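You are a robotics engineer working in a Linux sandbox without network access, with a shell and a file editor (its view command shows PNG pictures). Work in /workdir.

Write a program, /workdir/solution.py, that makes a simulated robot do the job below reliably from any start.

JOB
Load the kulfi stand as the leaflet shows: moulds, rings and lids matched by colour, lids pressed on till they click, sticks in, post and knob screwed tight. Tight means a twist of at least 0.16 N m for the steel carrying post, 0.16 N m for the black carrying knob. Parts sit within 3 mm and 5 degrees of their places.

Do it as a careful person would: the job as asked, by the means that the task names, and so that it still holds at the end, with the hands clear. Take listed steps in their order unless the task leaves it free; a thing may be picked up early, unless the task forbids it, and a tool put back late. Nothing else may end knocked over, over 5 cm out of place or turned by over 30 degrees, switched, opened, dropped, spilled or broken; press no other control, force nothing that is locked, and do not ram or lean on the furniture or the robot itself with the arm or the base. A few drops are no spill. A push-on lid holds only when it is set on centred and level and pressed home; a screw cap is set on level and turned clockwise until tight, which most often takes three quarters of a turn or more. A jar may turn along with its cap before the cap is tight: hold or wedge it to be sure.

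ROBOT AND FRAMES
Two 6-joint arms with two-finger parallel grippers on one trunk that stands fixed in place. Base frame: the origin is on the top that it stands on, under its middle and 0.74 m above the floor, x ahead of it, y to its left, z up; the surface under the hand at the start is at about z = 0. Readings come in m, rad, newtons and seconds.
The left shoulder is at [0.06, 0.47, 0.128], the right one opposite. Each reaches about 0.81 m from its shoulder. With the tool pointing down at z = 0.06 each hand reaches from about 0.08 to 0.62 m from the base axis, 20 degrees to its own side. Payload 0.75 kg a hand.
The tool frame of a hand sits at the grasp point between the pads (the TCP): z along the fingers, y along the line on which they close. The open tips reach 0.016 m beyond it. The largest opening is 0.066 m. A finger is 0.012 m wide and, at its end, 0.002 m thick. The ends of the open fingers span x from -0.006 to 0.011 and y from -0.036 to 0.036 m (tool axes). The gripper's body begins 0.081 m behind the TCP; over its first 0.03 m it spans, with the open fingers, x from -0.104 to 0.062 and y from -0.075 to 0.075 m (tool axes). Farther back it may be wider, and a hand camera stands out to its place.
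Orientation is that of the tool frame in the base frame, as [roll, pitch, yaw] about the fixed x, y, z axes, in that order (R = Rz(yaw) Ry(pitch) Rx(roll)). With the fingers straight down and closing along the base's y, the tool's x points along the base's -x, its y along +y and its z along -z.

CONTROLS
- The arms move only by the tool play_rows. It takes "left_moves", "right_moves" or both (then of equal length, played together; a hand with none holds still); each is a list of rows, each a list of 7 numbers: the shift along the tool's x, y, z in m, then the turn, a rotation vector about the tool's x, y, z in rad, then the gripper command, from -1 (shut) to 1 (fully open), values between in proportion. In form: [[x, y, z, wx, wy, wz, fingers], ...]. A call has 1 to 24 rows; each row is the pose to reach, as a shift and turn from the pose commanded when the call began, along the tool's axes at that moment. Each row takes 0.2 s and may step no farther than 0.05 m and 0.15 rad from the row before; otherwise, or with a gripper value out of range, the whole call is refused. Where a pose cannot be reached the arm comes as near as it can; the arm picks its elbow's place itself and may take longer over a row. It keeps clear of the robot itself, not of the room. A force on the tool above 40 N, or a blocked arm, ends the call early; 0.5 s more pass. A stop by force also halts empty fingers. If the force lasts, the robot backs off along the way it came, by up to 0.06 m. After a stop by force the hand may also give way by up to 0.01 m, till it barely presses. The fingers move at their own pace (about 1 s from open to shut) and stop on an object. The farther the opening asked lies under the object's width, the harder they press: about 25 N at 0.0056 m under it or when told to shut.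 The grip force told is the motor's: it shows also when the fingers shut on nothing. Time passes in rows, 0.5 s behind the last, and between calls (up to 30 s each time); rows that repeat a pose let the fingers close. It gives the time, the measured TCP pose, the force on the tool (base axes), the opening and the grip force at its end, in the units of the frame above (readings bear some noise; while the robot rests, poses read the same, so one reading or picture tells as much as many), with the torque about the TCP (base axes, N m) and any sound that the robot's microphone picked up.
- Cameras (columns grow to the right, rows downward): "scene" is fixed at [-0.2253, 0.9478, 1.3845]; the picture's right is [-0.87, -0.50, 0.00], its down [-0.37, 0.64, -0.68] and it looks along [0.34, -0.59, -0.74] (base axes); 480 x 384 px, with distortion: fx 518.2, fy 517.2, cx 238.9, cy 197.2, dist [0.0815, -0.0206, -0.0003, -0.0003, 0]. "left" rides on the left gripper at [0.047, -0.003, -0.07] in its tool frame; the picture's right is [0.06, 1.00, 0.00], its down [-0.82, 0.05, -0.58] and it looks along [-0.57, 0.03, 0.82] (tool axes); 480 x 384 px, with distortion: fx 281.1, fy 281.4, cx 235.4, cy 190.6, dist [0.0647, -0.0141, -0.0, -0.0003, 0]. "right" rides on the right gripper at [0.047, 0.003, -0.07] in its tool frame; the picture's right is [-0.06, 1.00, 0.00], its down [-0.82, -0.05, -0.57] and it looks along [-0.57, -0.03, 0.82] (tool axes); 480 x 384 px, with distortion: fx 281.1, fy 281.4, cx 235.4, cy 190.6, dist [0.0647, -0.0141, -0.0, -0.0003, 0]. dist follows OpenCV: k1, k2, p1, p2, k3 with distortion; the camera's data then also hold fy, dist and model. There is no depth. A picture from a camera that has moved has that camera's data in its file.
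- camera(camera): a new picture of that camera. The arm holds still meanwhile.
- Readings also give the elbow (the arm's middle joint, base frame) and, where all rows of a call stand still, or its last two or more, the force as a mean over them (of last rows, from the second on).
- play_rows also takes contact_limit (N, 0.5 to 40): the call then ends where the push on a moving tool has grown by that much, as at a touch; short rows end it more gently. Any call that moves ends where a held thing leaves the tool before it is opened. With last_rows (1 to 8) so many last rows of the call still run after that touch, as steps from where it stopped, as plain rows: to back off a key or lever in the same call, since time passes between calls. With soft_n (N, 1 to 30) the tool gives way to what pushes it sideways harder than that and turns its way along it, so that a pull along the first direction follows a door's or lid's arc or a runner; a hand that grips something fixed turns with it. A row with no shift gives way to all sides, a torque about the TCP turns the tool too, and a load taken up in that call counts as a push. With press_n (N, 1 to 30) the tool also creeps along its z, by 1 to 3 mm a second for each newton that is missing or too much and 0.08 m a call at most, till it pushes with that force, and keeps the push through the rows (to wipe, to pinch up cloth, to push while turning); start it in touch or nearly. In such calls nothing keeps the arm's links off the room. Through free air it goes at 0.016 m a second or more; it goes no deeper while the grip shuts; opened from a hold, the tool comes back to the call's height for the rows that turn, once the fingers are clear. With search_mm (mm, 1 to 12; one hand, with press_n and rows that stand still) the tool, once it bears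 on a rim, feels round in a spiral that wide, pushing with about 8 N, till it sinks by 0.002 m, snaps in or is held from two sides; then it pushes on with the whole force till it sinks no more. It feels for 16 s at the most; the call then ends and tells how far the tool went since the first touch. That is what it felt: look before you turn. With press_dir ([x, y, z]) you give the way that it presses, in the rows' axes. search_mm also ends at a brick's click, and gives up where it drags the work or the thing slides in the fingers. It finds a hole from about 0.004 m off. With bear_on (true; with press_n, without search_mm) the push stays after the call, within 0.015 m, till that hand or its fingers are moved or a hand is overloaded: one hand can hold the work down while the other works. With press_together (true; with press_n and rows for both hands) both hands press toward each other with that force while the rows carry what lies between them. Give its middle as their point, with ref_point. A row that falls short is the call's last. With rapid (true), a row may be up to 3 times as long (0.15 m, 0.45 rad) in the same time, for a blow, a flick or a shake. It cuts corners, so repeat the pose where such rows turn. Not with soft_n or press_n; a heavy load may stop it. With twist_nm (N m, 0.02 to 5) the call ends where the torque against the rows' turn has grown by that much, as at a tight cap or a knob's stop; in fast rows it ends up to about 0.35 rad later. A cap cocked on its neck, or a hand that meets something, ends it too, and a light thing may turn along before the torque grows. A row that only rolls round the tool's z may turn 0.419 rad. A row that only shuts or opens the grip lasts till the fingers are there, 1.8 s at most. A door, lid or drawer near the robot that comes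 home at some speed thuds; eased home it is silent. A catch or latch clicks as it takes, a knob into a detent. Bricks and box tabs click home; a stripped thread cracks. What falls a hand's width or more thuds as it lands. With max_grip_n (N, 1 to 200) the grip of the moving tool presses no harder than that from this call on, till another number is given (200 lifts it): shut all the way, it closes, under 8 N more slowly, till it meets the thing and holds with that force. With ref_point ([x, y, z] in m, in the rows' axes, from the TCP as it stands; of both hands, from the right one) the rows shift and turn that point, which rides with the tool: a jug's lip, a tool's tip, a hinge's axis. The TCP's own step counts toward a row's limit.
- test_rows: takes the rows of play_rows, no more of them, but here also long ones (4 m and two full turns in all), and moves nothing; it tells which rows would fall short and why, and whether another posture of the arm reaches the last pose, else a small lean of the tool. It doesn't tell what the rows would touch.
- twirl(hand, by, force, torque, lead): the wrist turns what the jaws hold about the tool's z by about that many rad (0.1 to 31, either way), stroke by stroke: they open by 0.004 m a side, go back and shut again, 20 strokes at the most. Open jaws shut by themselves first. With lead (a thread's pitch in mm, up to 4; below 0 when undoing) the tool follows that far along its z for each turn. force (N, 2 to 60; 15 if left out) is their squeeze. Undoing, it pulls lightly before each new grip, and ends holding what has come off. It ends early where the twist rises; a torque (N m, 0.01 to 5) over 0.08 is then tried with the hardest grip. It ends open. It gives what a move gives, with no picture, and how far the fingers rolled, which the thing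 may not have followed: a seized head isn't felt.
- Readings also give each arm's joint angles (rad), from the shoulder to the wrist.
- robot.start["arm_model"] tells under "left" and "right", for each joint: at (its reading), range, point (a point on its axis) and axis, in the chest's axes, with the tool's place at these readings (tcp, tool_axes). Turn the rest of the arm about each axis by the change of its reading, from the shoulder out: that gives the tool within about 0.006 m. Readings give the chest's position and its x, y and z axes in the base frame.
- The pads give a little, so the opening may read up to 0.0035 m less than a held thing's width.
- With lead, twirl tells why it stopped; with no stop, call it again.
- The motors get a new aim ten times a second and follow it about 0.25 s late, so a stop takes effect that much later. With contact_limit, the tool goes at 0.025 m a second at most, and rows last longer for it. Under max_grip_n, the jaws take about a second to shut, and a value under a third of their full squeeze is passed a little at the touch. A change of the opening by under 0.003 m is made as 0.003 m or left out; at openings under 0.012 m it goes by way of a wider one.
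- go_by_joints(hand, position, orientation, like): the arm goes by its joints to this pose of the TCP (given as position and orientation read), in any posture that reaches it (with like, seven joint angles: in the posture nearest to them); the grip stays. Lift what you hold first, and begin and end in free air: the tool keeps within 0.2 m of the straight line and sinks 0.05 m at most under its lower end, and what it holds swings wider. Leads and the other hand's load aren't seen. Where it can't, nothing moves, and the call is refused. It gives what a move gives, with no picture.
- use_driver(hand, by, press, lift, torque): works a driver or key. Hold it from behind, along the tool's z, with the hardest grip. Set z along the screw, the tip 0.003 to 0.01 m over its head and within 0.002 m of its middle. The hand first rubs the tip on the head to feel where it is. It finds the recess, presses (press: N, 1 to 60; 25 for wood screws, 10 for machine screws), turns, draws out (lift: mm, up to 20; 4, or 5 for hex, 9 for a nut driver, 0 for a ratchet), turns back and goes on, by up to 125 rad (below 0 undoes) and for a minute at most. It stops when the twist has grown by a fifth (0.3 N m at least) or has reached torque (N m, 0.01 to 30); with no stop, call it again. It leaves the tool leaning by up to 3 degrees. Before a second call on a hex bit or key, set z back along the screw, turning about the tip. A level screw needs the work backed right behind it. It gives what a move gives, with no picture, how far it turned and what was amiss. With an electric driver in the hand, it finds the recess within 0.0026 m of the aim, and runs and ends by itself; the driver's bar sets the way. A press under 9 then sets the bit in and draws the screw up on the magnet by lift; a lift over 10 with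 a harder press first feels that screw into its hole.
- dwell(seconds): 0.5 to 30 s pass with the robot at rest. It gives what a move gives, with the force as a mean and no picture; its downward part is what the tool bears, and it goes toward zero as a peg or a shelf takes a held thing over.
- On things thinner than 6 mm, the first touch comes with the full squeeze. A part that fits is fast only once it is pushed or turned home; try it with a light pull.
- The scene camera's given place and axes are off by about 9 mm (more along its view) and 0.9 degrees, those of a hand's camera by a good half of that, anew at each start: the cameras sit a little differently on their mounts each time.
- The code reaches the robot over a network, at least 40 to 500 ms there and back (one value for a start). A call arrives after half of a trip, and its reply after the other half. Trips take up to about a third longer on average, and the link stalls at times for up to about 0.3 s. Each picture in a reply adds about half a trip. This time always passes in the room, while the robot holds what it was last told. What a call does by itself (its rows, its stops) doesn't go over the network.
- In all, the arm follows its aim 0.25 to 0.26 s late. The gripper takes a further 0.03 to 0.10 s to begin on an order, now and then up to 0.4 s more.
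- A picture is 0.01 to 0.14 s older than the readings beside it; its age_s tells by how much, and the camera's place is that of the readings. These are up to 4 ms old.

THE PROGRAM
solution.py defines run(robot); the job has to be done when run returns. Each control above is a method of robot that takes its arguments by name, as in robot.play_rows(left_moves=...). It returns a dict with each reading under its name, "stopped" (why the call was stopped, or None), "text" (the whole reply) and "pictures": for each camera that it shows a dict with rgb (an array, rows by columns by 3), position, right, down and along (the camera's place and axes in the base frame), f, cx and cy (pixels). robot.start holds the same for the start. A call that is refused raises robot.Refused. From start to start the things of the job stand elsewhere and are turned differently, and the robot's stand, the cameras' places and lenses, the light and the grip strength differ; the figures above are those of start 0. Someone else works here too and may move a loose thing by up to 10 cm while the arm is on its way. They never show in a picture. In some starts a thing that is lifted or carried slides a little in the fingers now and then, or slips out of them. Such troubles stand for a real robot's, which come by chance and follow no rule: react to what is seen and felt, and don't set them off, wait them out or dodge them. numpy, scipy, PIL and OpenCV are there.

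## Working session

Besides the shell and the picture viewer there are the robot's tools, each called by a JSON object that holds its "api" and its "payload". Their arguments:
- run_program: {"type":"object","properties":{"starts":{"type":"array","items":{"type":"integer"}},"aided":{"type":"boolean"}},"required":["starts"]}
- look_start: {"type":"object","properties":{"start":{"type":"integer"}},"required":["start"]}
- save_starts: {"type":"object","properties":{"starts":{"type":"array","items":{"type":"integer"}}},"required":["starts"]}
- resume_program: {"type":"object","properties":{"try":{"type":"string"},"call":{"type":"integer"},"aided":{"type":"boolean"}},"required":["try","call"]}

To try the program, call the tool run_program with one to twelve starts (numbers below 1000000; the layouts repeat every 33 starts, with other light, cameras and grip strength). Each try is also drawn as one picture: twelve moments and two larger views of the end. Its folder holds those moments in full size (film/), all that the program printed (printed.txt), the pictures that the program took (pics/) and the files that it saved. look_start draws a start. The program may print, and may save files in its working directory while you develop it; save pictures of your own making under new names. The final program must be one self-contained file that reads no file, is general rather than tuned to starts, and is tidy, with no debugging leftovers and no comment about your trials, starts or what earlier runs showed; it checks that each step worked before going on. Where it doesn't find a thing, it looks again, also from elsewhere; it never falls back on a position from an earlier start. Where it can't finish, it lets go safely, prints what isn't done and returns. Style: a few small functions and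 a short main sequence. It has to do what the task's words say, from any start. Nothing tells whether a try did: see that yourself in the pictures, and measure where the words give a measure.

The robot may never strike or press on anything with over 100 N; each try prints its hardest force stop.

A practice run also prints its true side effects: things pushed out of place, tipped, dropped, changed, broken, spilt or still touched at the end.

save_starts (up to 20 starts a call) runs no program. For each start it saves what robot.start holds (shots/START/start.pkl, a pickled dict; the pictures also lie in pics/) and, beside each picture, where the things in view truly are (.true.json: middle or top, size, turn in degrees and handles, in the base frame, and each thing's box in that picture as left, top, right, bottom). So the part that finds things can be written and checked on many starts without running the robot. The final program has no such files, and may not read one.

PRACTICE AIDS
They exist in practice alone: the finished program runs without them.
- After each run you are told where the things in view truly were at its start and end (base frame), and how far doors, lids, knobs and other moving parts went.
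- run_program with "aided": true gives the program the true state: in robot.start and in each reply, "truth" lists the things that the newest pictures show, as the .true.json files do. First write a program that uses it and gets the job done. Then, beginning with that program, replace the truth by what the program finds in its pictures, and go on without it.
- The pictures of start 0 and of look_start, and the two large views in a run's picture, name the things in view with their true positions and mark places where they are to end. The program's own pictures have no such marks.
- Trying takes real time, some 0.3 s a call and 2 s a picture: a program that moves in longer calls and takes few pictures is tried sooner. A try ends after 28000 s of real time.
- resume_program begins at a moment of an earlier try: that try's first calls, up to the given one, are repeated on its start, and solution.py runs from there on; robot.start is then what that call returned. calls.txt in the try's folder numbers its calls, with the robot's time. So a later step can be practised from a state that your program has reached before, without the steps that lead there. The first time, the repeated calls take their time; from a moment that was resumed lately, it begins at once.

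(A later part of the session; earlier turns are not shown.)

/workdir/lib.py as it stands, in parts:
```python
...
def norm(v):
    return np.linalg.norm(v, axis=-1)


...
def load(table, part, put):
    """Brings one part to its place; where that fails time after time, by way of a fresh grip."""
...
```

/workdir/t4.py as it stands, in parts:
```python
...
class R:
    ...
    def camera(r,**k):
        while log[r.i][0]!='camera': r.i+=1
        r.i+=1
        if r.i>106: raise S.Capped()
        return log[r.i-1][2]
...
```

View /workdir/v/a.png

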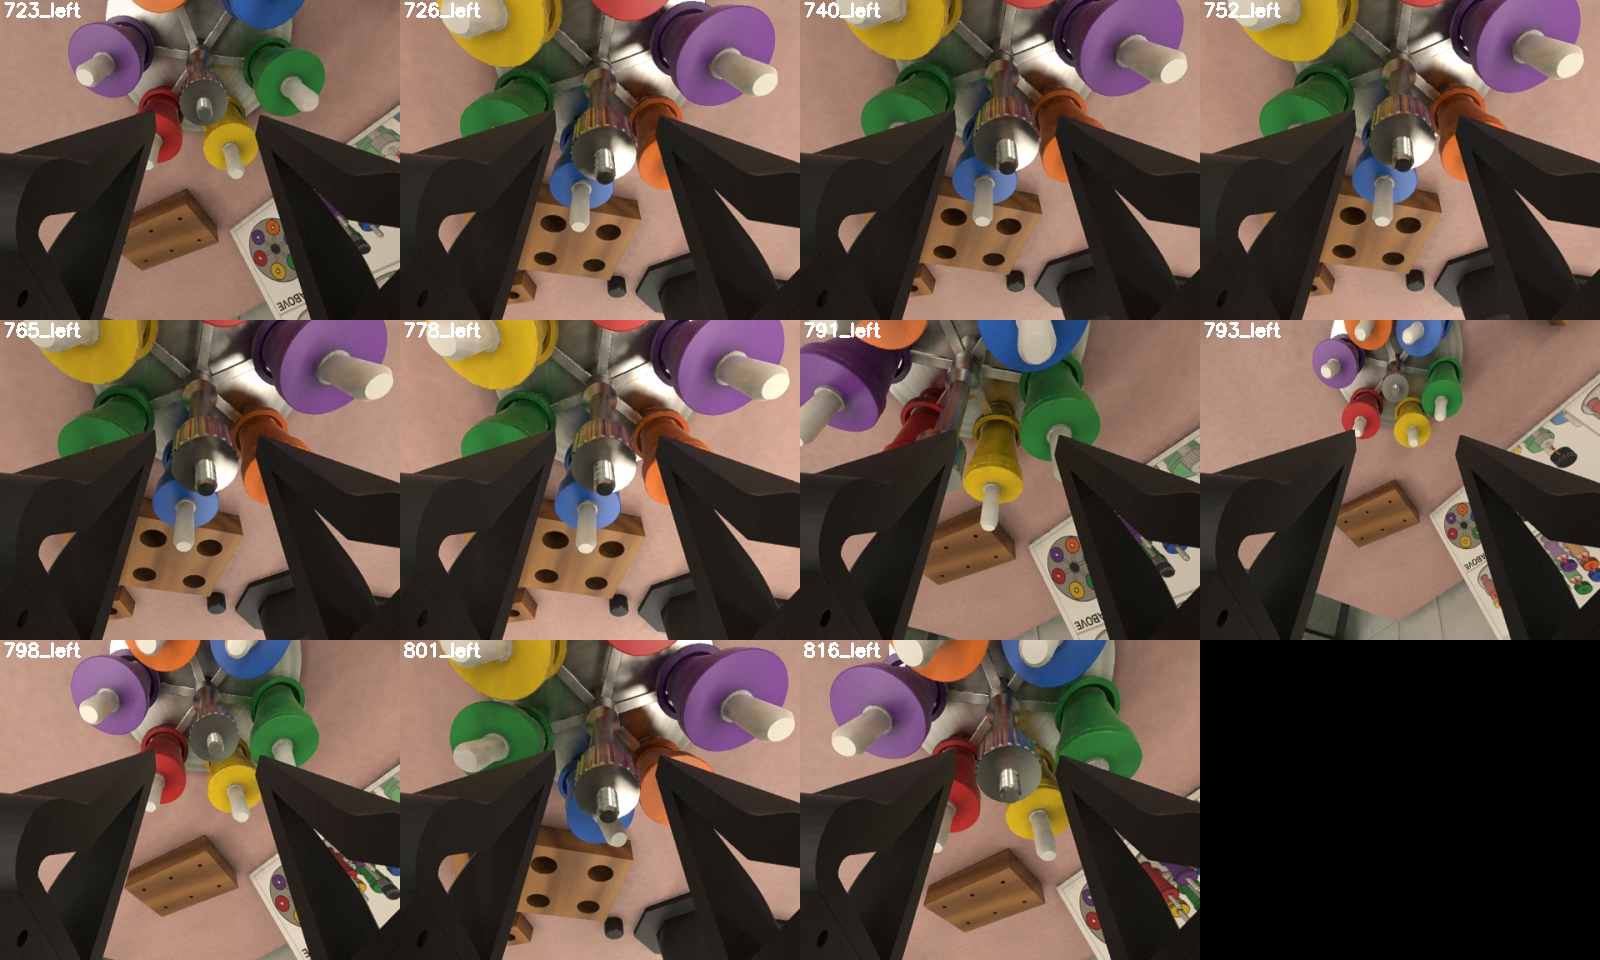

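```bash
cd /workdir && awk 'NR>=668 && NR<=760 {d=$2-p; if($4=="camera") printf "\n"; printf "%s%s:%.1f ",substr($4,1,1),$1,d} {p=$2}' runs/044_start441/calls.txt; echo; awk 'NR>=809 && NR<=931 {d=$2-p; if($4=="camera") printf "\n"; printf "%s%s:%.1f ",substr($4,1,1),$1,d} {p=$2}' runs/044_start441/calls.txt; echo
```

```text
p668:2.5 p669:5.2 
c670:0.1 p671:1.9 p672:0.9 p673:0.8 p674:1.0 p675:1.3 p676:1.2 p677:8.8 p678:4.5 p679:1.3 p680:1.3 p681:5.6 p682:4.5 
c683:0.2 p684:1.6 p685:0.8 p686:1.3 p687:1.4 p688:8.3 p689:4.5 p690:1.3 p691:1.5 p692:5.7 p693:4.6 
c694:0.2 p695:1.7 p696:0.9 p697:1.0 p698:0.9 p699:1.2 p700:1.4 p701:7.9 p702:4.5 p703:1.3 p704:1.3 p705:5.5 p706:4.7 
c707:0.1 p708:1.6 p709:0.8 p710:0.9 p711:1.3 p712:1.3 p713:8.4 p714:4.5 p715:1.3 p716:1.3 p717:5.5 p718:4.6 
c719:0.2 p720:1.5 p721:1.3 p722:1.2 p723:8.0 p724:7.6 p725:1.3 p726:1.5 p727:5.6 p728:2.3 p729:0.9 d730:1.2 d731:1.2 
c732:0.1 p733:6.1 
c734:0.2 p735:5.5 p736:1.1 p737:1.7 p738:2.4 
c739:0.1 p740:6.2 p741:5.1 
c742:0.2 p743:4.7 p744:0.9 p745:0.9 p746:1.3 p747:1.3 p748:1.2 p749:1.3 p750:1.1 p751:5.8 p752:2.1 p753:0.8 d754:1.2 d755:1.2 
c756:0.2 p757:3.3 p758:0.9 p759:0.9 p760:1.3 
p809:5.7 p810:5.1 
c811:0.4 p812:5.1 p813:0.9 p814:1.3 p815:1.3 p816:6.4 p817:4.6 p818:1.3 p819:1.1 p820:5.6 p821:4.6 
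c822:0.1 p823:3.0 p824:0.9 p825:0.8 p826:0.9 p827:1.3 p828:1.4 p829:7.2 p830:4.5 p831:1.2 p832:1.3 p833:5.5 p834:4.5 
c835:0.4 p836:2.8 p837:1.0 p838:1.3 p839:1.3 p840:6.3 p841:4.5 p842:1.3 p843:1.1 p844:5.6 p845:4.5 
c846:0.2 p847:2.8 p848:1.3 p849:1.3 p850:8.3 p851:4.5 p852:1.3 p853:1.1 p854:5.5 p855:4.5 
c856:0.2 p857:2.9 p858:1.3 p859:1.2 p860:8.0 p861:4.5 p862:1.3 p863:1.1 p864:5.5 p865:4.5 
c866:0.2 p867:2.9 p868:1.3 p869:1.4 p870:8.4 p871:4.5 p872:1.3 p873:1.1 p874:5.5 p875:4.5 
c876:0.2 p877:2.9 p878:0.9 p879:1.0 p880:1.3 p881:1.3 p882:7.1 p883:4.5 p884:1.3 p885:1.3 p886:5.6 p887:4.5 
c888:0.3 p889:3.2 p890:1.0 p891:1.0 p892:0.8 p893:1.4 p894:1.4 p895:3.5 p896:1.4 p897:1.3 p898:5.2 p899:0.9 d900:1.2 d901:1.2 
c902:0.2 p903:4.9 p904:0.9 p905:0.9 p906:1.3 p907:1.3 p908:1.0 d909:1.1 d910:1.2 p911:0.9 d912:1.2 d913:1.1 p914:1.0 d915:1.1 d916:1.2 p917:0.9 d918:1.2 d919:1.2 p920:0.9 d921:1.2 d922:1.1 p923:0.9 d924:1.2 d925:1.1 p926:1.3 p927:1.1 p928:1.3 p929:1.1 p930:1.9 p931:4.2 
```

```bash
cd /workdir && export OMP_NUM_THREADS=1; cat > t21.py <<'EOF'
import pickle,glob,numpy as np,sys
from scipy.spatial.transform import Rotation as R
np.set_printoptions(precision=3,suppress=True,linewidth=200)
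rows=[]
for f in sorted(glob.glob('runs/03[45]_*/log.pkl')+glob.glob('runs/041_*/log.pkl')):
    s,log,extra=pickle.load(open(f,'rb'))
    for i,(fn,k,r) in enumerate(log):
        if fn=='play_rows' and 'twist_nm' in k:
            a=[x for x in k if 'moves' in x][0][:-6]; p=log[i-1][2]
            if a+'_position' not in p: continue
            d=np.array(r[a+'_position'])-p[a+'_position']; q=np.array(r[a+'_joint angles']); q0=np.array(p[a+'_joint angles'])
            rows.append((np.linalg.norm(d),f[5:17],i,a,len(k[a+'_moves']),round(r['clock']-p['clock'],1),d*1e3,q0,q,(r['stopped'] or '')[:60],np.array(r[a+'_contact_force'])))
print(len(rows),s['arm_model']['left']['range'])
for x in sorted(rows,key=lambda x:-x[0])[:8]: print(*x[1:])
print('longest')
for x in sorted(rows,key=lambda x:-(x[5]-0.32*x[4]))[:6]: print(*x[1:])
print('max roll',max(abs(x[8][6]) for x in rows))
EOF
timeout 120 python3 t21.py
```

```text
1007 [[-3.05433, 3.05433], [-1.81514, 1.22173], [0.0, 0.0], [0.03491, 3.10669], [-3.05433, 3.05433], [-1.8326, 2.19911], [-3.05433, 3.05433]]
035_start384 898 right 22 8.8 [ 6.5 -5.1 -3.1] [ 0.913  0.73   0.     0.583  0.178  1.784 -0.922] [0.956 0.742 0.    0.56  0.016 1.801 0.895]  [ -6.8 -11.8  -0.6]
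041_start414 886 left 24 7.6 [-2.2 -8.2  0.5] [0.831 0.616 0.    0.806 0.045 1.712 2.674] [ 0.843  0.62   0.     0.799  0.049  1.695 -0.347]  [ 2.6 -4.7  0.4]
035_start384 618 right 24 7.6 [ 6.3 -5.  -1.9] [ 0.925  0.775  0.     0.59   0.145  1.784 -1.21 ] [0.942 0.749 0.    0.641 0.054 1.745 0.887]  [ -7.5 -12.4  -0.4]
035_start379 1068 right 22 9.3 [ 5.6 -6.  -0.2] [ 0.813  0.738  0.     0.606  0.211  1.7   -0.942] [ 0.946  0.737  0.     0.609 -0.202  1.705  0.935]  [ -6.6 -11.6  -0.4]
035_start384 909 right 22 7.5 [ 5.9 -4.2 -3.2] [ 0.913  0.726  0.     0.592  0.176  1.78  -0.918] [0.958 0.744 0.    0.559 0.014 1.805 0.901]  [-3.3 -8.2  0.1]
035_start384 963 right 22 8.4 [ 5.2 -4.3 -3.4] [ 0.909  0.728  0.     0.592  0.182  1.784 -0.922] [0.956 0.726 0.    0.597 0.016 1.78  0.897]  [ -6.5 -11.6   1.2]
035_start384 1026 right 21 8.3 [ 5.3 -4.5 -2.9] [ 0.913  0.721  0.     0.614  0.171  1.768 -0.916] [0.956 0.724 0.    0.607 0.016 1.773 0.897]  [-0.6 -2.6 -0.1]
035_start384 919 right 21 7.8 [ 5.1 -4.3 -3.1] [ 0.911  0.719  0.     0.609  0.18   1.77  -0.913] [0.958 0.742 0.    0.567 0.016 1.803 0.897]  [ -8.  -13.6   0.2]
longest
034_start330 695 right 19 9.3 [ 4.6 -2.9  0.5] [ 1.025  0.759  0.     0.553 -0.019  1.815 -0.894] [ 1.042  0.761  0.     0.552 -0.101  1.815  0.714]  [0.3 0.3 1.9]
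035_start372 883 left 24 10.6 [ 0.  -0.5 -1.5] [ 0.918  0.733  0.     0.593 -0.161  1.742  1.089] [ 0.824  0.73   0.     0.602  0.105  1.731 -1.007]  [-9.7  9.7  0.7]
034_start331 682 left 24 10.3 [ 0.   0.4 -0.7] [ 1.019  0.792  0.     0.586 -0.138  1.693  0.981] [ 0.929  0.766  0.     0.639  0.124  1.653 -1.065]  [ 1.1 -1.6  3. ]
041_start397 651 left 24 10.3 [-2.4 -1.4 -0.9] [ 1.016  0.798  0.     0.565 -0.134  1.703  0.976] [ 0.93   0.787  0.     0.588  0.124  1.686 -1.072]  [-1.3  1.6  1.1]
035_start384 628 right 24 10.1 [ 4.4 -2.9 -2. ] [ 0.923  0.761  0.     0.607  0.143  1.778 -1.216] [0.944 0.74  0.    0.646 0.056 1.744 0.881]  [-2.8 -4.6 -1.1]
041_start397 839 left 19 8.5 [-2.2 -2.2 -1.5] [ 1.021  0.742  0.     0.581 -0.15   1.681  0.773] [ 0.923  0.757  0.     0.557  0.143  1.698 -0.867]  [-8.1 10.   0.1]
max roll 2.763
```

```bash
cd /workdir && cat > solution.py <<'EOF'
import numpy as np
def show(r):
    print(r.get('text', '')[:1500]); print('stopped', r.get('stopped'))
    for k in ('clock', 'left_position', 'left_orientation', 'left_joint angles', 'left_contact_force', 'left_torque', 'left_width', 'left_finger_force'): print(k, r.get(k))
    print([(t['name'], t.get('centre', t.get('middle'))) for t in r.get('truth') or [] if 'lid' not in t['name'] and 'stick' not in t['name']])
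def run(robot):
    show(robot.start)
    robot.camera(camera='left'); r = robot.camera(camera='scene')
    print([(t['name'], t.get('centre', t.get('middle'))) for t in r.get('truth') or [] if 'stick' not in t['name']])
EOF
```

```text
(no output)
```

{"api": "resume_program", "payload": {"try": "044_start441", "call": 724, "aided": true}}

```text
start 441: the program ran to its end; ended at 1225 s after 2 calls; force stops 0; side effects: ku post is still touched; picture: runs/045_start441/film.png
truly, at the start (base frame, m): kulfi stand middle [0.32, 0.1, 0.034], turned -90.0 degrees; red kulfi mould middle [0.31, 0.239, 0.048], turned 63.0 degrees; kulfi stick middle [0.439, -0.106, 0.051], turned -112.0 degrees; yellow kulfi mould middle [0.074, 0.319, 0.048], turned -15.0 degrees; kulfi stick middle [0.419, -0.156, 0.051], turned -112.0 degrees; green kulfi mould middle [0.422, 0.244, 0.048], turned -105.0 degrees; kulfi stick middle [0.398, -0.207, 0.051], turned -112.0 degrees; blue kulfi mould middle [0.065, 0.191, 0.048], turned -160.0 degrees; kulfi stick middle [0.495, -0.128, 0.051], turned -112.0 degrees; orange kulfi mould middle [0.345, 0.382, 0.054], turned -93.0 degrees; kulfi stick middle [0.474, -0.179, 0.051], turned -112.0 degrees; purple kulfi mould middle [0.42, 0.377, 0.054], turned -93.0 degrees; kulfi stick middle [0.453, -0.23, 0.051], turned -112.0 degrees; red mould lid middle [0.302, -0.163, 0.007], turned -105.0 degrees; yellow mould lid middle [0.096, -0.294, 0.007], turned 18.0 degrees; green mould lid middle [0.12, 0.062, 0.007], turned 158.0 degrees
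truly, at the end (base frame, m): kulfi stand middle [0.305, 0.104, 0.034], turned -96.0 degrees; red kulfi mould middle [0.297, 0.037, 0.056], turned 41.0 degrees; kulfi stick middle [0.313, 0.171, 0.101], turned -112.0 degrees; yellow kulfi mould middle [0.36, 0.064, 0.056], turned 12.0 degrees; kulfi stick middle [0.36, 0.064, 0.101], turned -92.0 degrees; green kulfi mould middle [0.367, 0.131, 0.056], turned -125.0 degrees; kulfi stick middle [0.25, 0.144, 0.101], turned -81.0 degrees; blue kulfi mould middle [0.313, 0.171, 0.056], turned -124.0 degrees; kulfi stick middle [0.297, 0.037, 0.101], turned -88.0 degrees; purple kulfi mould middle [0.242, 0.076, 0.056], turned -152.0 degrees; kulfi stick middle [0.367, 0.131, 0.101], turned -107.0 degrees; red mould lid middle [0.297, 0.037, 0.101], turned -100.0 degrees; yellow mould lid middle [0.36, 0.064, 0.101], turned -18.0 degrees; green mould lid middle [0.367, 0.131, 0.101], turned -173.0 degrees; blue mould lid middle [0.313, 0.171, 0.101], turned 136.0 degrees; orange mould lid middle [0.25, 0.144, 0.101], turned -90.0 degrees
clock: 1224.4
left_position: [0.317, 0.086, 0.1615]
left_orientation: [3.105, -0.1, -0.53]
left_contact_force: [2.8, -1.6, -0.3]
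left_torque: [-0.07, -0.07, -0.01]
left_width: 0.0
left_finger_force: 24.5
left_joint angles: [0.986, 0.293, 0.0, 1.405, -0.01, 1.339, -2.688]
left_elbow: [0.139, 0.3501, 0.3979]
right_position: [0.3517, -0.5064, 0.2731]
right_orientation: [3.038, 0.134, 2.948]
right_contact_force: [0.4, -0.1, -0.5]
right_torque: [0.0, 0.04, 0.01]
right_width: 0.0229
right_finger_force: 0.2
right_joint angles: [-0.194, -0.297, 0.0, 1.742, 0.103, 1.564, -0.002]
right_elbow: [0.03, -0.4639, 0.432]
left joints allow a turn about the tool's z of: [0.349, -5.585]
chest position: [-0.0, -0.0001, 0.1279]
chest axes: [[1.0, 0.0, 0.0], [0.0, 1.0, 0.0], [0.0, 0.0, 1.0]]
stopped in row 19 (left hand): the held thing left the tool; the commanded pose is now the measured one
stopped stopped in row 19 (left hand): the held thing left the tool; the commanded pose is now the measured one
clock 1224.4
left_position [0.317, 0.086, 0.1615]
left_orientation [3.105, -0.1, -0.53]
left_joint angles [0.986, 0.293, 0.0, 1.405, -0.01, 1.339, -2.688]
left_contact_force [2.8, -1.6, -0.3]
left_torque [-0.07, -0.07, -0.01]
left_width 0.0
left_finger_force 24.5
[('kulfi stand', [0.305, 0.104, 0.034]), ('red kulfi mould', [0.297, 0.037, 0.056]), ('yellow kulfi mould', [0.36, 0.064, 0.056]), ('green kulfi mould', [0.367, 0.131, 0.056]), ('blue kulfi mould', [0.313, 0.171, 0.056]), ('orange kulfi mould', [0.25, 0.144, 0.056]), ('purple kulfi mould', [0.242, 0.076, 0.056])]
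[('kulfi stand', [0.305, 0.104, 0.034]), ('red kulfi mould', [0.297, 0.037, 0.056]), ('yellow kulfi mould', [0.36, 0.064, 0.056]), ('green kulfi mould', [0.367, 0.131, 0.056]), ('blue kulfi mould', [0.313, 0.171, 0.056]), ('purple kulfi mould', [0.242, 0.076, 0.056]), ('red mould lid', [0.297, 0.037, 0.101]), ('yellow mould lid', [0.36, 0.064, 0.101]), ('green mould lid', [0.367, 0.131, 0.101]), ('blue mould lid', [0.313, 0.171, 0.101])]
```

```bash
cd /workdir && cp final_044.py solution.py; export OMP_NUM_THREADS=1; cat > t22.py <<'EOF'
import pickle,glob,numpy as np,collections
W=collections.defaultdict(list); stops=collections.Counter()
for f in sorted(glob.glob('runs/03[3-5]_*/log.pkl')+glob.glob('runs/041_*/log.pkl')):
    s,log,extra=pickle.load(open(f,'rb'))
    first=[i for i,(fn,k,r) in enumerate(log) if 'twist_nm' in k]
    if not first: continue
    held=None
    for i in range(first[0]-1,len(log)):
        fn,k,r=log[i]
        if fn!='play_rows': continue
        a=[x for x in k if 'moves' in x][0][:-6]; g=k[a+'_moves'][-1][6]; w=r[a+'_width']
        if 'twist_nm' in k and r['stopped']: stops[r['stopped'].split(':')[1][:30]]+=1
        if g==-1: held=(held or [])+[w]
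        elif held: W['post' if held[0]<0.029 else 'knob'].append((round(held[-1]*1e3,1),round(held[0]*1e3,1),f[5:17],i)); held=None
print(stops)
for k,v in W.items():
    a=np.array([x[:2] for x in v]); print(k,len(v),np.percentile(a[:,0],[0,1,5,50,95,100]),'drop',np.percentile(a[:,1]-a[:,0],[0,50,95,99,100]).round(1)); print(sorted(v)[:8])
EOF
timeout 200 python3 t22.py; grep -l refind runs/0[34]*/notes.txt | wc -l; grep -h -c "stroke" $(grep -l refind runs/0[34]*/notes.txt) | tr '\n' ' '; for f in $(grep -l refind runs/0[34]*/notes.txt); do echo $f $(grep -B400 -m1 refind $f | grep ===== | tail -1 | cut -c1-40); done
```

```text
Counter({' the torque grew by the amount': 106})
post 380 [24.7 24.7 24.8 24.9 25.2 25.2] drop [-0.3  0.   0.2  0.3  0.4]
[(24.7, 24.7, '033_start310', 641), (24.7, 24.7, '033_start310', 653), (24.7, 24.7, '033_start310', 688), (24.7, 25.0, '033_start310', 627), (24.7, 25.0, '033_start310', 674), (24.8, 24.6, '041_start397', 712), (24.8, 24.8, '033_start301', 614), (24.8, 24.8, '033_start301', 625)]
knob 662 [31.2 31.4 31.5 32.5 33.  33.2] drop [-0.2  0.   0.5  0.9  1.5]
[(31.2, 31.5, '033_start313', 941), (31.3, 31.3, '035_start369', 661), (31.3, 32.2, '035_start369', 807), (31.4, 31.4, '033_start319', 804), (31.4, 31.4, '034_start331', 832), (31.4, 31.4, '034_start331', 854), (31.4, 31.4, '034_start331', 1050), (31.4, 31.4, '034_start332', 726)]
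1
0 runs/031_start260/notes.txt 87 ===== blue mould clock None real 22
```

```bash
cd /workdir && cat src/i_put.py && cat src/m_main.py
```

```text
# ---------------------------------------------------------------- putting the parts in place

def back_off(arm):
    arm.load.misses += 1
    arm.ease()
    arm.move(shifted(arm.tool(), 0.02 * UP), 0.008)
    raise Missed("it did not go in")


def enter(arm, T, below):
    """Lowers the load till its foot is less than that far above its place; lifts it again if it lands on a rim."""
    for extra in (0.003, 0.0045):
        arm.sink(shifted(T, (below - extra) * UP), arm.held[:3, 3])
        if above(arm, T)[2] < below:
            return
    back_off(arm)


def release(arm, part, T):
    part.found = shifted(part.place, (apply(T, arm.held[:3, 3]) - part.place[:3, 3]) * [1, 1, 0])
    let_go(arm, part)


def confirm(table, arm, part):
    """Looks whether a part sits where it was let go, from other sides too if need be; then it is done."""
    place = part.found
    for turn in (None, 0, 0.9):
        if turn is not None:
            table.go(arm, overview(arm, part.point(part.grip), table.safe_height(), turn=turn))
        seen = measure(part, [table.look(arm)], place, 0.004, 0.01)
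        if seen is not None:
            part.found, part.done = seen, norm((seen - place)[:3, 3] * [0.5, 0.5, 1]) < 0.003
        if part.done:
            return
    raise Trouble("it does not sit in its place")


def seat_mould(table, arm, mould, T):
    arm.move(shifted(T, 0.008 * UP), 0.008, touching=True)
    enter(arm, T, 0.004)
    table.check_stand([table.look(arm)])
    release(arm, mould, T)
    confirm(table, arm, mould)


def press_till_click(arm, force, floor):
    """Presses harder by up to that force, till a click is heard or the hand is down to floor."""
    for _ in range(round(force / 2.5)):
        if "snap" in arm.sounds or arm.tool()[2, 3] < floor or arm.press(2.5):
            break
    return "snap" in arm.sounds


def press_from_above(table, arm, lid, T):
    """Presses a lid that lies loose on its mould home with the fingertips."""
    seen = measure(lid, [table.look(arm)], lid.found, 0.004, 0.05)
    if seen is None or norm((seen - lid.found)[:3, 3]) > 0.005:
        raise Trouble("it lies askew")
    tip = np.array([0.003 + 0.005 * np.clip(T[2, 0] / -0.1, -1, 1), 0, 0.016])
    T = shifted(T, apply(seen, lid.height * UP) - apply(T, tip))
    arm.opening = 0.026
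    arm.move(arm.over(T, 0.015), 0.01)
    arm.settle(T, tip, 0.001, ahead=True)
    arm.sink(T, tip)
    lid.done = press_till_click(arm, 25, T[2, 3] - 0.012)
    arm.ease()
    draw_back(arm)
    if not lid.done:
        raise Trouble("it did not click")


def press_lid(table, arm, lid, T):
    arm.sounds = ""
    enter(arm, T, 0.0052)
    lid.done = press_till_click(arm, 20, T[2, 3] - 0.003)
    release(arm, lid, T)
    if not lid.done:
        press_from_above(table, arm, lid, T)


def insert_stick(table, arm, stick, T):
    enter(arm, T, stick.entry - 0.008)
    T = shifted(T, (stick.place[:3, 3] - apply(T, arm.held[:3, 3])) * [1, 1, 0])
    arm.move(shifted(T, 0.005 * UP), 0.006, touching=True)
    arm.settle(shifted(T, 0.004 * UP), apply(arm.held, 0.045 * UP), 0.0015)
    release(arm, stick, T)
    confirm(table, arm, stick)


def set_on_thread(table, arm, part, T):
    enter(arm, T, part.entry - 0.003)
    arm.sink(shifted(T, (part.thread - 0.0015) * UP), arm.held[:3, 3])
    part.done = True
    let_go(arm, part)


def load(table, part, put):
    """Brings one part to its place; where that fails time after time, by way of a fresh grip."""
    part.tries += 1
    if part.tries % 5 == 0 and part.stands and table.busy.laden():
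        part.stop = spare_spot(table, table.busy)
    for _ in range(4):
        if part.done:
            return
        if not table.busy.laden():
            table.busy.load = None
            fetch(table, part)
        if part.stop is None:
            put(table, table.busy, part, bring(table, table.busy))
        else:
            set_down(table, table.busy, part.stop)
    if not part.done:
        raise Trouble("no hold takes it to its place")


# ---------------------------------------------------------------- screwing

TIGHT = 0.16  # N m


def yaw_of(arm):
    across = arm.tool()[:3, 1]
    return np.arctan2(-across[0], across[1])


def arc(arm, part, held, yaw, drop=0.0):
    """Joints that turn the hand about the part's axis to that yaw, sinking by drop."""
    middle = arm.bearing(part.place[:3, 3])
    start, path = middle + wrap(yaw_of(arm) - middle), [arm.joints()]
    if held[2, 2] < -0.9999:
        return [path[0] + share * (start - yaw) * arm.clockwise for share in paces(abs(yaw - start) / 0.13)]
    first = pose(apply(arm.tool(), held[:3, 3]))
    for share in paces(abs(yaw - start) / 0.09):
        T = holding(shifted(first, -share * drop * UP), start + share * (yaw - start), held)
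        path.append(arm.solve(T, path[-1]))
        if path[-1] is None:
            return None
    return path[1:]


def turning_hold(part, lean):
    return hold(part, lean, PAD[0] if lean else 0.001)


def stroke_for(arm, part):
    """The least lean that lets the arm turn the part a good way: lean, and the yaws from start to end of a stroke."""
    for lean in np.arange(0, 0.9, 0.05):
        held, middle = turning_hold(part, lean), arm.bearing(part.place[:3, 3])
        for half in np.arange(2.7 if lean == 0 else 1.2, 0.75, -0.1):
            ends = [shifted(holding(part.on_thread, middle + turn, held), 0.001 * UP) for turn in (half, -half)]
            if all(arm.stretch(T) < REACH and arm.solve(T) is not None for T in ends):
                return lean, np.array([middle + half, middle - half])
    return np.inf, None


def grip_in_place(table, arm, part, held, yaw):
    """Closes the fingers on a part that sits on its thread."""
    table.check_stand([table.look(arm)])
    T = holding(part.on_thread, yaw, held)
    arm.move(T, 0.007)
    arm.settle(T, PAD, 0.0008)
    arm.ease()
    arm.set_fingers(0)
    if not gripping(arm, part):
        raise Trouble("the fingers missed it")


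def loosen_grip(arm, part):
    arm.ease()
    arm.set_fingers(part.width + 0.02)


def stroke(table, arm, part, held, yaws):
    """Grips the part and turns it from the first yaw to the last; tells whether it got stiff on the way."""
    arm.follow(arc(arm, part, held, yaws[0]))
    grip_in_place(table, arm, part, held, yaws[0])
    before = apply(arm.tool(), held[:3, 3])
    stiff = arm.follow(arc(arm, part, held, yaws[1], np.ptp(yaws) * PITCH), touching=True, twist_nm=0.12)
    part.turned += wrap(yaws.mean() - yaw_of(arm)) + np.ptp(yaws) / 2
    table.stand.found = shifted(table.stand.found, (apply(arm.tool(), held[:3, 3]) - before) * [0.7, 0.7, 0])
    loosen_grip(arm, part)
    return bool(stiff)


def tighten(table, arm, part, held, yaw):
    """Takes a fresh grip and turns on in small steps; gives the greatest twist, less the joint's own friction."""
    arm.move(holding(part.on_thread, yaw, held), 0.01)
    arm.play([arm.aim + 0.04 * arm.clockwise])
    idle, best = arm.twist_felt(), 0.0
    grip_in_place(table, arm, part, held, yaw - 0.04)
    for _ in range(12):
        if best < 1.4 * TIGHT and gripping(arm, part):
            arm.play([arm.aim + 0.025 * arm.clockwise], touching=True)
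            best = max(best, arm.twist_felt() - idle)
    loosen_grip(arm, part)
    return best


def screw_tight(table, part):
    """Turns the part down stroke by stroke, with the arm that has to lean less, till the twist is what is asked."""
    (lean, yaws), arm = min(((stroke_for(arm, part), arm) for arm in table.arms), key=lambda choice: choice[0][0])
    if yaws is None:
        raise Trouble("it is out of reach")
    held, arm.opening = turning_hold(part, lean), part.width + 0.02
    top = apply(part.on_thread, part.height * UP)[2]
    table.go(arm, hover(arm, holding(part.on_thread, yaws.mean(), held), bulk(arm), top + 0.01))
    table.check_stand([table.look(arm)])
    arm.move(holding(part.on_thread, yaws.mean(), held), 0.01)
    try:
        for _ in range(int((part.thread / PITCH + 12 - part.turned) / np.ptp(yaws)) + 6 - part.stalls):
            part.stalls = part.stalls + 1 if stroke(table, arm, part, held, yaws) else 0
            if part.stalls > (0 if part.turned > part.thread / PITCH - 4 else 1):
                part.torque = tighten(table, arm, part, hold(part, lean), yaws.mean())
                part.tight = part.torque > TIGHT * max(1.3 - 0.05 * part.stalls, 1.05)
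            if part.tight or part.stalls > 5:
                break
    finally:
        let_go(arm, part)
    if not part.tight:
        raise Trouble("it does not get tight")


# ---------------------------------------------------------------- the job

def insist(name, step, *arguments):
    """Does a step; starts it over from what then shows whenever it does not work, up to a limit."""
    patience = 7.0
    while True:
        try:
            return step(*arguments)
        except Trouble as trouble:
            patience -= trouble.weight
            if patience <= 0:
                raise type(trouble)(f"{name}: {trouble}") from trouble


def load_all(table, parts, put, arm):
    """Loads the parts, the farthest from that arm first; one that cannot be got at waits till the others are in."""
    parts = sorted(parts, key=lambda part: -norm(part.place[:3, 3] - arm.shoulder))
    for part in parts:
        with contextlib.suppress(NotFound):
            insist(part.name, load, table, part, put)
    for part in (part for part in parts if not part.done):
        insist(part.name, load, table, part, put)


def load_stand(table):
    insist("stand", calibrate, table)
    insist("table", table.survey)
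    load_all(table, table.moulds, seat_mould, table.left)
    load_all(table, table.lids, press_lid, table.right)
    load_all(table, table.sticks, insert_stick, table.right)
    for part in (table.post, table.knob):
        insist(part.name, load, table, part, set_on_thread)
        insist(part.name, screw_tight, table, part)


def clear_hands(table):
    """Puts back whatever is still held and takes the hands away."""
    arm = table.busy
    with contextlib.suppress(Trouble):
        if arm.laden():
            set_down(table, arm, spare_spot(table, arm))
    with contextlib.suppress(Trouble):
        table.go(arm, parked(arm))


def run(robot):
    table = Table([Arm(robot, name) for name in ("left", "right")])
    try:
        load_stand(table)
        print(f"Done. Twist on the post: {table.post.torque:.2f} N m, on the knob: {table.knob.torque:.2f} N m.")
    except Trouble as trouble:
        print(f"Giving up ({trouble}).")
        print("Not in place:", ", ".join(part.name for part in table.parts if not part.done) or "nothing")
        print("Not tight:", ", ".join(part.name for part in (table.post, table.knob) if not part.tight))
    clear_hands(table)
```

```bash
cd /workdir && cat src/g_work.py && cat src/h_carry.py
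```

```text
# ---------------------------------------------------------------- the table and what stands on it

SWEEPS = ((0.17, (1.8, 1.1, 0.45, -0.15)),  # where each arm looks: distance and bearings from its shoulder
          (0.36, (0.0, 0.6, 1.2, 1.7)),
          (0.54, (1.35, 0.85, 0.35)))
ON_ITS_SIDE = pose(turn=(0, 1.458, 0)) @ pose(-0.045 * UP)  # a fallen mould, from the point of its axis 18 mm up


class Table:
    """The stand, the parts, and where they were last seen."""

    def __init__(self, arms):
        self.left, self.right = self.arms = arms
        self.stand = Stand(None)
        self.moulds = [Mould(colour, self.stand) for colour in COLOURS]
        self.lids = [Lid(mould) for mould in self.moulds]
        self.sticks = [Stick(lid) for lid in self.lids]
        self.post = Post(self.stand)
        self.knob = Knob(self.post)
        self.parts = [*self.moulds, *self.lids, *self.sticks, self.post, self.knob]
        self.blocks, self.bare, self.busy = np.zeros((0, 4)), None, self.left

    def obstacles(self, *but):
        """Upright cylinders (x, y, radius, top) round everything but these things."""
        things = [np.insert(thing.point(thing.height), 2, thing.radius)
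                  for thing in (self.stand, *self.parts) if thing.pose is not None and thing not in but]
        feet = [(*arm.shoulder[:2], radius, top) for arm in self.arms for radius, top in ((0.1, 0.025), (0.065, 0.16))]
        return np.vstack([MAST, (0, 0, 0.055, 0.06), feet, self.blocks, things])

    def safe_height(self):
        return max([0.125] + [part.point(part.height)[2] for part in self.parts if part.pose is not None]) + 0.025

    def go(self, arm, T):
        """Takes that hand to T, once the other is out of the way."""
        if self.busy is not arm:
            travel(self.busy, parked(self.busy), self.safe_height())
        self.busy = arm
        travel(arm, T, self.safe_height())

    def look(self, arm):
        return self.place_things(arm.look())

    def place_things(self, view):
        arm = view.arm
        things = [(thing, view.tool @ arm.held if thing is arm.load else thing.pose)
                  for thing in (self.stand, *self.parts)]
        view.things = [(thing, T) for thing, T in things if T is not None]
        return view

    def survey(self, shift=0.0):
        """Looks over the whole table and notes where the loose parts, the wooden blocks and free room are."""
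        views = []
        for arm, (radius, bearings) in itertools.product(self.arms[::-1], SWEEPS):
            for bearing in bearings:
                spot = arm.shoulder * [1, 1, 0] + radius * heading(-arm.side * (bearing + shift))
                with contextlib.suppress(OutOfReach):
                    self.go(arm, overview(arm, spot, self.safe_height(), lean=(radius - 0.45) * 0.9, distance=0.38))
                    views.append(arm.look())
        self.take_stock(views)
        return views

    def take_stock(self, views):
        loose = [part for part in self.parts if not part.done]
        sticks = [part for part in loose if isinstance(part, Stick)]
        for group in [[part] for part in loose if part not in sticks] + [sticks] * bool(sticks):
            places = [place for place, _ in likely_places(group[0], views)
                      if norm(place - self.stand.point(0)) > self.stand.radius]
            for part, place in itertools.zip_longest(group, places[:len(group)]):
                part.found = None if place is None else pose(place + part.rest * UP)
        self.blocks = np.array([(x, y, 0.01, 0.032) for x, y, _ in painted(views, "wood", 0.028, 0)]).reshape(-1, 4)
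        taken = [part.point(0) * [1, 1, 0] for part in loose if part.found is not None]
        self.bare = np.vstack([painted(views, "table", 0, 0.04), *taken])

    def find_fallen(self, mould, views):
        """Notes where a mould lies on its side, if it does."""
        patch = painted(views, mould.colour, 0.018, 0)
        for thing in (self.stand, self.lids[self.moulds.index(mould)]):
            patch = patch if thing.pose is None else patch[norm(patch - thing.point(0.018)) > thing.radius + 0.01]
        if len(patch) > 12:
            middle, play = patch[cdist(patch, patch).sum(axis=1).argmin()], np.array([0, 0.015, 0.015, 0.3, 0, 0])
            views = sorted(views, key=lambda view: -unit(middle - view.camera[:3, 3]) @ view.camera[:3, 2])[:2]
            fits = [Fit(views, mould.shape, pose(middle, (0, 0, yaw)) @ ON_ITS_SIDE, play, (20, 14, 10, 6), 0.05)
                    for yaw in np.arange(12) * np.pi / 6]
            fit = max(fits, key=lambda fit: fit.score)
            if fit.share > 0.5:
                mould.found = fit.pose

    def free_spots(self, part):
        """Some places, well apart, where the part can stand; first those that both arms reach with ease."""
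        spots, obstacles, chosen = self.bare[self.bare[:, 0] > 0.1], self.obstacles(part), []
        room = np.array([clearance(spot[None], obstacles) for spot in spots])
        far = sum(np.maximum(norm(spots[:, :2] - arm.shoulder[:2]) - 0.5, 0) for arm in self.arms)
        for index in np.argsort(far - 0.5 * np.minimum(room, 0.09)):
            wanted = len(chosen) < 8 and room[index] > part.radius + 0.03
            if wanted and all(norm(spots[index] - spot) > 0.06 for spot in chosen):
                chosen.append(spots[index])
        return [pose(spot) for spot in chosen]

    def see_stand(self, views):
        """Brings the stand's pose up to date; tells whether it shows about where it was."""
        stand, loaded = self.stand, [part for part in self.moulds + self.lids if part.done]
        shape = stand.shape + [Cone(c.paints, c.z0, c.r0, c.z1, c.r1, at=apply(inv(stand.pose), part.point(0)))
                               for part in loaded for c in part.shape if not c.hole]
        level = facing(pose(stand.point(0) * [1, 1, 0]), np.arctan2(stand.pose[1, 0], stand.pose[0, 0]))
        play, fits = np.array([0.004, 0.004, 0.0003, 0.001, 0.001, 0.03]), []
        for shift in (np.zeros(3), *0.007 * heading(np.arange(6) * np.pi / 3)):
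            fits.append(Fit(views, shape, shifted(level, shift), play, (10, 6, 4), own=[stand, *loaded]))
            if fits[0].share > 0.4 and norm(fits[0].change[:3]) < 0.0025:
                break
        fit = max(fits, key=lambda fit: fit.score)
        if fit.count > 14 and fit.share > 0.33:
            stand.found = fit.pose
        return stand.found is fit.pose or stand.just_found and fit.score > -8

    def refind_stand(self, arm):
        """Looks for the stand from high above, by the topmost thing of each colour."""
        heights = [max([RING_TOP] + [part.point(part.height)[2] for part in pair if part.done]) - 0.004
                   for pair in zip(self.moulds, self.lids)]
        before, self.stand.just_found = self.stand.found, False
        for ray in ((-0.24, 0, 0.97), (-0.26, 0.45, 0.86), (-0.26, -0.45, 0.86)):
            self.go(arm, overview(arm, apply(before, 0.08 * UP), self.safe_height(), ray, distance=0.34))
            view = self.look(arm)
            rough = spot_stand(view, before[:2, 3], 0.14, heights, np.array([0.015, 0.015, 1e-5, 1e-5, 1e-5, 0.1]))
            self.stand.found = before if rough is None else rough
            self.place_things(view)
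            if self.see_stand([view]):
                self.stand.just_found = True
                return
        self.stand.found = before
        raise Trouble("the stand is nowhere to be seen")

    def check_stand(self, views):
        if not self.see_stand(views):
            self.refind_stand(views[0].arm)
            raise Trouble("the stand has been moved")


def painted(views, paint, height, margin):
    """Points of the table over which, at that height and for a margin around, the paint shows."""
    grid = floor_grid(*WORK_AREA, height)[::4, ::4]
    hits, shown = (sum(sample(image(view), view.project(grid)) for view in views)
                   for image in (lambda view: view.mask(paint), lambda view: view.clear))
    size = 2 * int(margin / (4 * CELL)) + 1
    return grid[cv2.erode((hits > 0.5 * shown + 0.2).astype(np.uint8), np.ones((size, size))) > 0]


# ---------------------------------------------------------------- taking and carrying

PAST_LOAD = (-0.13, 0, 0.99)  # the line of sight that passes a held part (tool axes)
NUDGES = [(0, 0)] * 2 + [(size, sixths * np.pi / 3)  # how the aim shifts after each miss
                         for size in (1, 1.8) for sixths in (0, 3, 1, 4, 2, 5)]
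SLIDES = np.array([(-3, 0, 0), (3, 0, 0), (0, 0, 5), (0, 0, -6),  # where a part may have got to in the fingers
                   (0, 0, -12), (-3, 0, 4), (3, 0, -8), (0, 0, -20)]) * 1e-3
DETOUR = 1.0  # what setting a part down on its way costs, beside the awkwardness of the holds
Move = collections.namedtuple("Move", "cost arm held yaw spot")


def measure(part, views, start, shift=0.004, tilt=0.0):
    """The part's pose near start, or None if it does not show there."""
    shape = part.done and part.mounted_shape or part.shape
    fit = Fit(views, shape, start, np.array([shift, shift, 0.003, tilt, tilt, 0]), (12, 8, 5, 3, 2), part.grip, [part])
    return fit.pose if fit.share > 0.35 and fit.count > 12 else None


def gripping(arm, part):
    return -0.006 < arm.value("width") - part.width < 0.003


def check_grip(arm, view):
    """Measures how the load sits in the fingers now; gives how far its foot has shifted."""
    part, before, fit = arm.load, arm.held, None
    if not arm.laden():
        raise Trouble("it has left the fingers")
    play = np.array([0.004, 0.002, 0.004, 0.015, part.sway, 0])
    for start in [before, arm.taken] + [before @ pose(slide) for slide in SLIDES]:
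        trial = Fit([view], part.body, view.tool @ start, play, (9, 6, 4, 3, 2), part.grip, [part])
        if fit is None or trial.score > fit.score + 4:
            fit = trial
        if fit.share > 0.85:
            break
    if fit.share > 0.35:
        arm.held = inv(view.tool) @ fit.pose
        view.things = [(thing, fit.pose if thing is part else T) for thing, T in view.things]
    return norm(arm.held[:3, 3] - before[:3, 3])


def leaving(table, arm, part, held, spot, spare=0.01):
    """Cost and yaw for leaving the part at a spot or, with none, at its place."""
    opening = part.width + 0.01
    if spot is None:
        return stance(arm, part.place, held, table.obstacles(part, part.host), opening, part.entry + 0.025, spare)
    return stance(arm, spot, held, table.obstacles(part), opening, 0.045, spare)


def plan(table, part, start, spot=None):
    """The arm and the hold that best suit taking the part at start and leaving it at a spot or its place."""
    best = Move(np.inf, None, None, None, None)
    leans = [(part.awkwardness(lean), lean) for lean in np.arange(-6, 21) * 0.05]
    if lying(start) and spot is not None:
        leans = [(abs(lean - 0.9), side * lean) for lean in np.arange(0.6, 1.25, 0.1) for side in (1, -1)]
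    for (cost, lean), arm in itertools.product(sorted(leans), table.arms):
        held = hold(part, lean)
        if cost < best.cost and norm(start[:3, 3] - arm.shoulder) < REACH + arm.hand_length:
            cost += leaving(table, arm, part, held, spot)[0]
            if cost < best.cost:
                more, yaw = stance(arm, start, held, table.obstacles(part), min(WIDEST, part.width + 0.02), part.depth)
                best = min(best, Move(cost + more, arm, held, yaw, spot), key=lambda move: move.cost)
    return best


def route(table, part):
    """The part's best next move: to its place, or to a free spot from which either hand takes it anew."""
    best = plan(table, part, part.pose)
    for spot in table.free_spots(part) if part.stands and best.cost > DETOUR else ():
        cost = DETOUR + plan(table, part, spot).cost
        if cost < best.cost:
            move = plan(table, part, part.pose, spot)
            best = min(best, move._replace(cost=move.cost + cost), key=lambda move: move.cost)
    return best


def take(table, arm, part, held, yaw, views):
    """Looks at the part once more from close by, grips it and lifts it."""
    table.go(arm, holding(part.pose, yaw, held) @ BACK)
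    seen = measure(part, views + [table.look(arm)], part.pose, 0.004, part.wobble)
    if seen is None:
        raise Trouble("it has been moved")
    part.found, T = seen, holding(seen, yaw, held)
    arm.move(T @ pose((0, 0, -0.025)))
    arm.settle(T @ pose((0, 0, -0.025)), PAD, 0.002)
    if part.height < 0.03 and measure(part, [table.look(arm)], seen) is None:
        raise Trouble("it has been moved")
    arm.move(T, 0.007)
    arm.settle(T, PAD, 0.0014)
    arm.set_fingers(0)
    held = inv(arm.tool()) @ facing(seen, yaw)
    if not gripping(arm, part):
        let_go(arm, part)
        raise Trouble("the fingers missed it")
    arm.load = part
    arm.held = arm.taken = shifted(held, -apply(held, part.grip * UP) * [0, 1, 0])
    arm.move(shifted(arm.tool(), part.depth * UP), 0.012)
    if arm.value("finger_force") < 10 or not gripping(arm, part):
        arm.play([arm.aim] * 5, touching=True)
        check_grip(arm, table.look(arm))


def draw_back(arm):
    arm.move(hover(arm, arm.tool() @ BACK, bulk(arm), 0), 0.015)


def let_go(arm, part):
    """Opens the fingers and draws them back."""
    arm.ease()
    arm.set_fingers(max(part.width + 0.01, arm.value("width") + 0.008))
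    arm.load = None
    draw_back(arm)


def leaving_yaw(table, arm, spot=None):
    _, yaw = leaving(table, arm, arm.load, arm.held, spot, -0.003)
    if yaw is None:
        raise OutOfReach("its place is out of reach")
    return yaw


def spare_spot(table, arm):
    """The handiest place to leave the load: a free spot, or where it came from."""
    spots = table.free_spots(arm.load) * arm.load.stands + [arm.load.found]
    return min(spots, key=lambda spot: leaving(table, arm, arm.load, arm.held, spot, -0.003)[0])


def set_down(table, arm, spot):
    """Stands the load on that spot."""
    part, yaw = arm.load, leaving_yaw(table, arm, spot)
    table.go(arm, shifted(holding(spot, yaw, arm.held), 0.045 * UP))
    check_grip(arm, table.look(arm))
    T = holding(spot, yaw, arm.held)
    arm.settle(shifted(T, 0.045 * UP), arm.held[:3, 3], 0.001)
    arm.move(shifted(T, 0.008 * UP), 0.008, touching=True)
    arm.sink(shifted(T, -0.002 * UP), arm.held[:3, 3])
    part.found, part.rest = shifted(spot, above(arm, T) * [1, 1, 0]), spot[2, 3]
    let_go(arm, part)


def choose_stick(table, stick):
    """Sticks are all alike: takes the one that is handiest for this lid."""
    def cost(other):
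        stick.found, other.found = other.found, stick.found
        value = plan(table, stick, stick.found).cost
        stick.found, other.found = other.found, stick.found
        return value

    best = min((other for other in table.sticks if other.found is not None and not other.done), key=cost, default=stick)
    stick.found, best.found = best.found, stick.found


def fetch(table, part):
    """Looks at the part where it was last seen and picks it up; if it is not there, looks for it."""
    table.stand.just_found = False
    for turn, shift in ((0, None), (0, 0.0), (0.9, None), (0, 0.25), (-0.9, -0.2)):
        views = [] if shift is None else table.survey(shift)
        if views and isinstance(part, Mould):
            table.find_fallen(part, views)
        if isinstance(part, Stick):
            choose_stick(table, part)
        if part.pose is None:
            continue
        cost, arm, held, yaw, part.stop = route(table, part)
        if arm is None:
            continue
        arm.opening = min(WIDEST, part.width + 0.02)
        table.go(arm, overview(arm, part.point(part.grip), table.safe_height(), turn=turn))
        view = table.look(arm)
        seen = measure(part, [view], part.pose, 0.01, part.wobble)
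        if seen is not None:
            part.found = seen
            return take(table, arm, part, held, yaw, [view] * bool(part.wobble))
    raise NotFound("it is nowhere to be seen within reach")


def find_place(table, part, views):
    """The part's place, measured on what it goes onto."""
    host = None if part.host is table.stand else measure(part.host, views, part.host.pose)
    if host is None:
        table.check_stand(views)
        return part.place
    return shifted(part.place, (host[:3, 3] - part.host.point(0)) * [1, 1, 0])


def bring(table, arm):
    """Carries the load to just above its place, measuring both; gives the tool pose that has it in place."""
    part = arm.load
    yaw, lean = leaving_yaw(table, arm), np.arcsin(arm.held[2, 0])
    mouth = apply(part.place, part.entry * UP)
    table.go(arm, overview(arm, mouth, table.safe_height(), PAST_LOAD, lean, yaw - arm.bearing(mouth)))
    first = table.look(arm)
    check_grip(arm, first)
    if isinstance(part, Knob):
        table.check_stand([first])
    place = find_place(table, part, [first])
    for _ in range(3):
        T = shifted(holding(place, yaw, arm.held), part.entry * UP)
        arm.move(arm.over(T, 0.025))
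        arm.move(arm.over(T, 0.011), 0.006)
        view = table.look(arm)
        if check_grip(arm, view) < 0.003:
            break
    size, turn = NUDGES[part.misses % len(NUDGES)]
    place = shifted(find_place(table, part, [first, view]), size * part.leeway * heading(yaw + turn))
    T = holding(place, yaw, arm.held)
    arm.settle(shifted(T, part.entry * UP), arm.held[:3, 3], 0.0006, ahead=True)
    return T


def above(arm, T):
    """How far the load's foot is from where T has it."""
    return apply(arm.tool(), arm.held[:3, 3]) - apply(T, arm.held[:3, 3])
```

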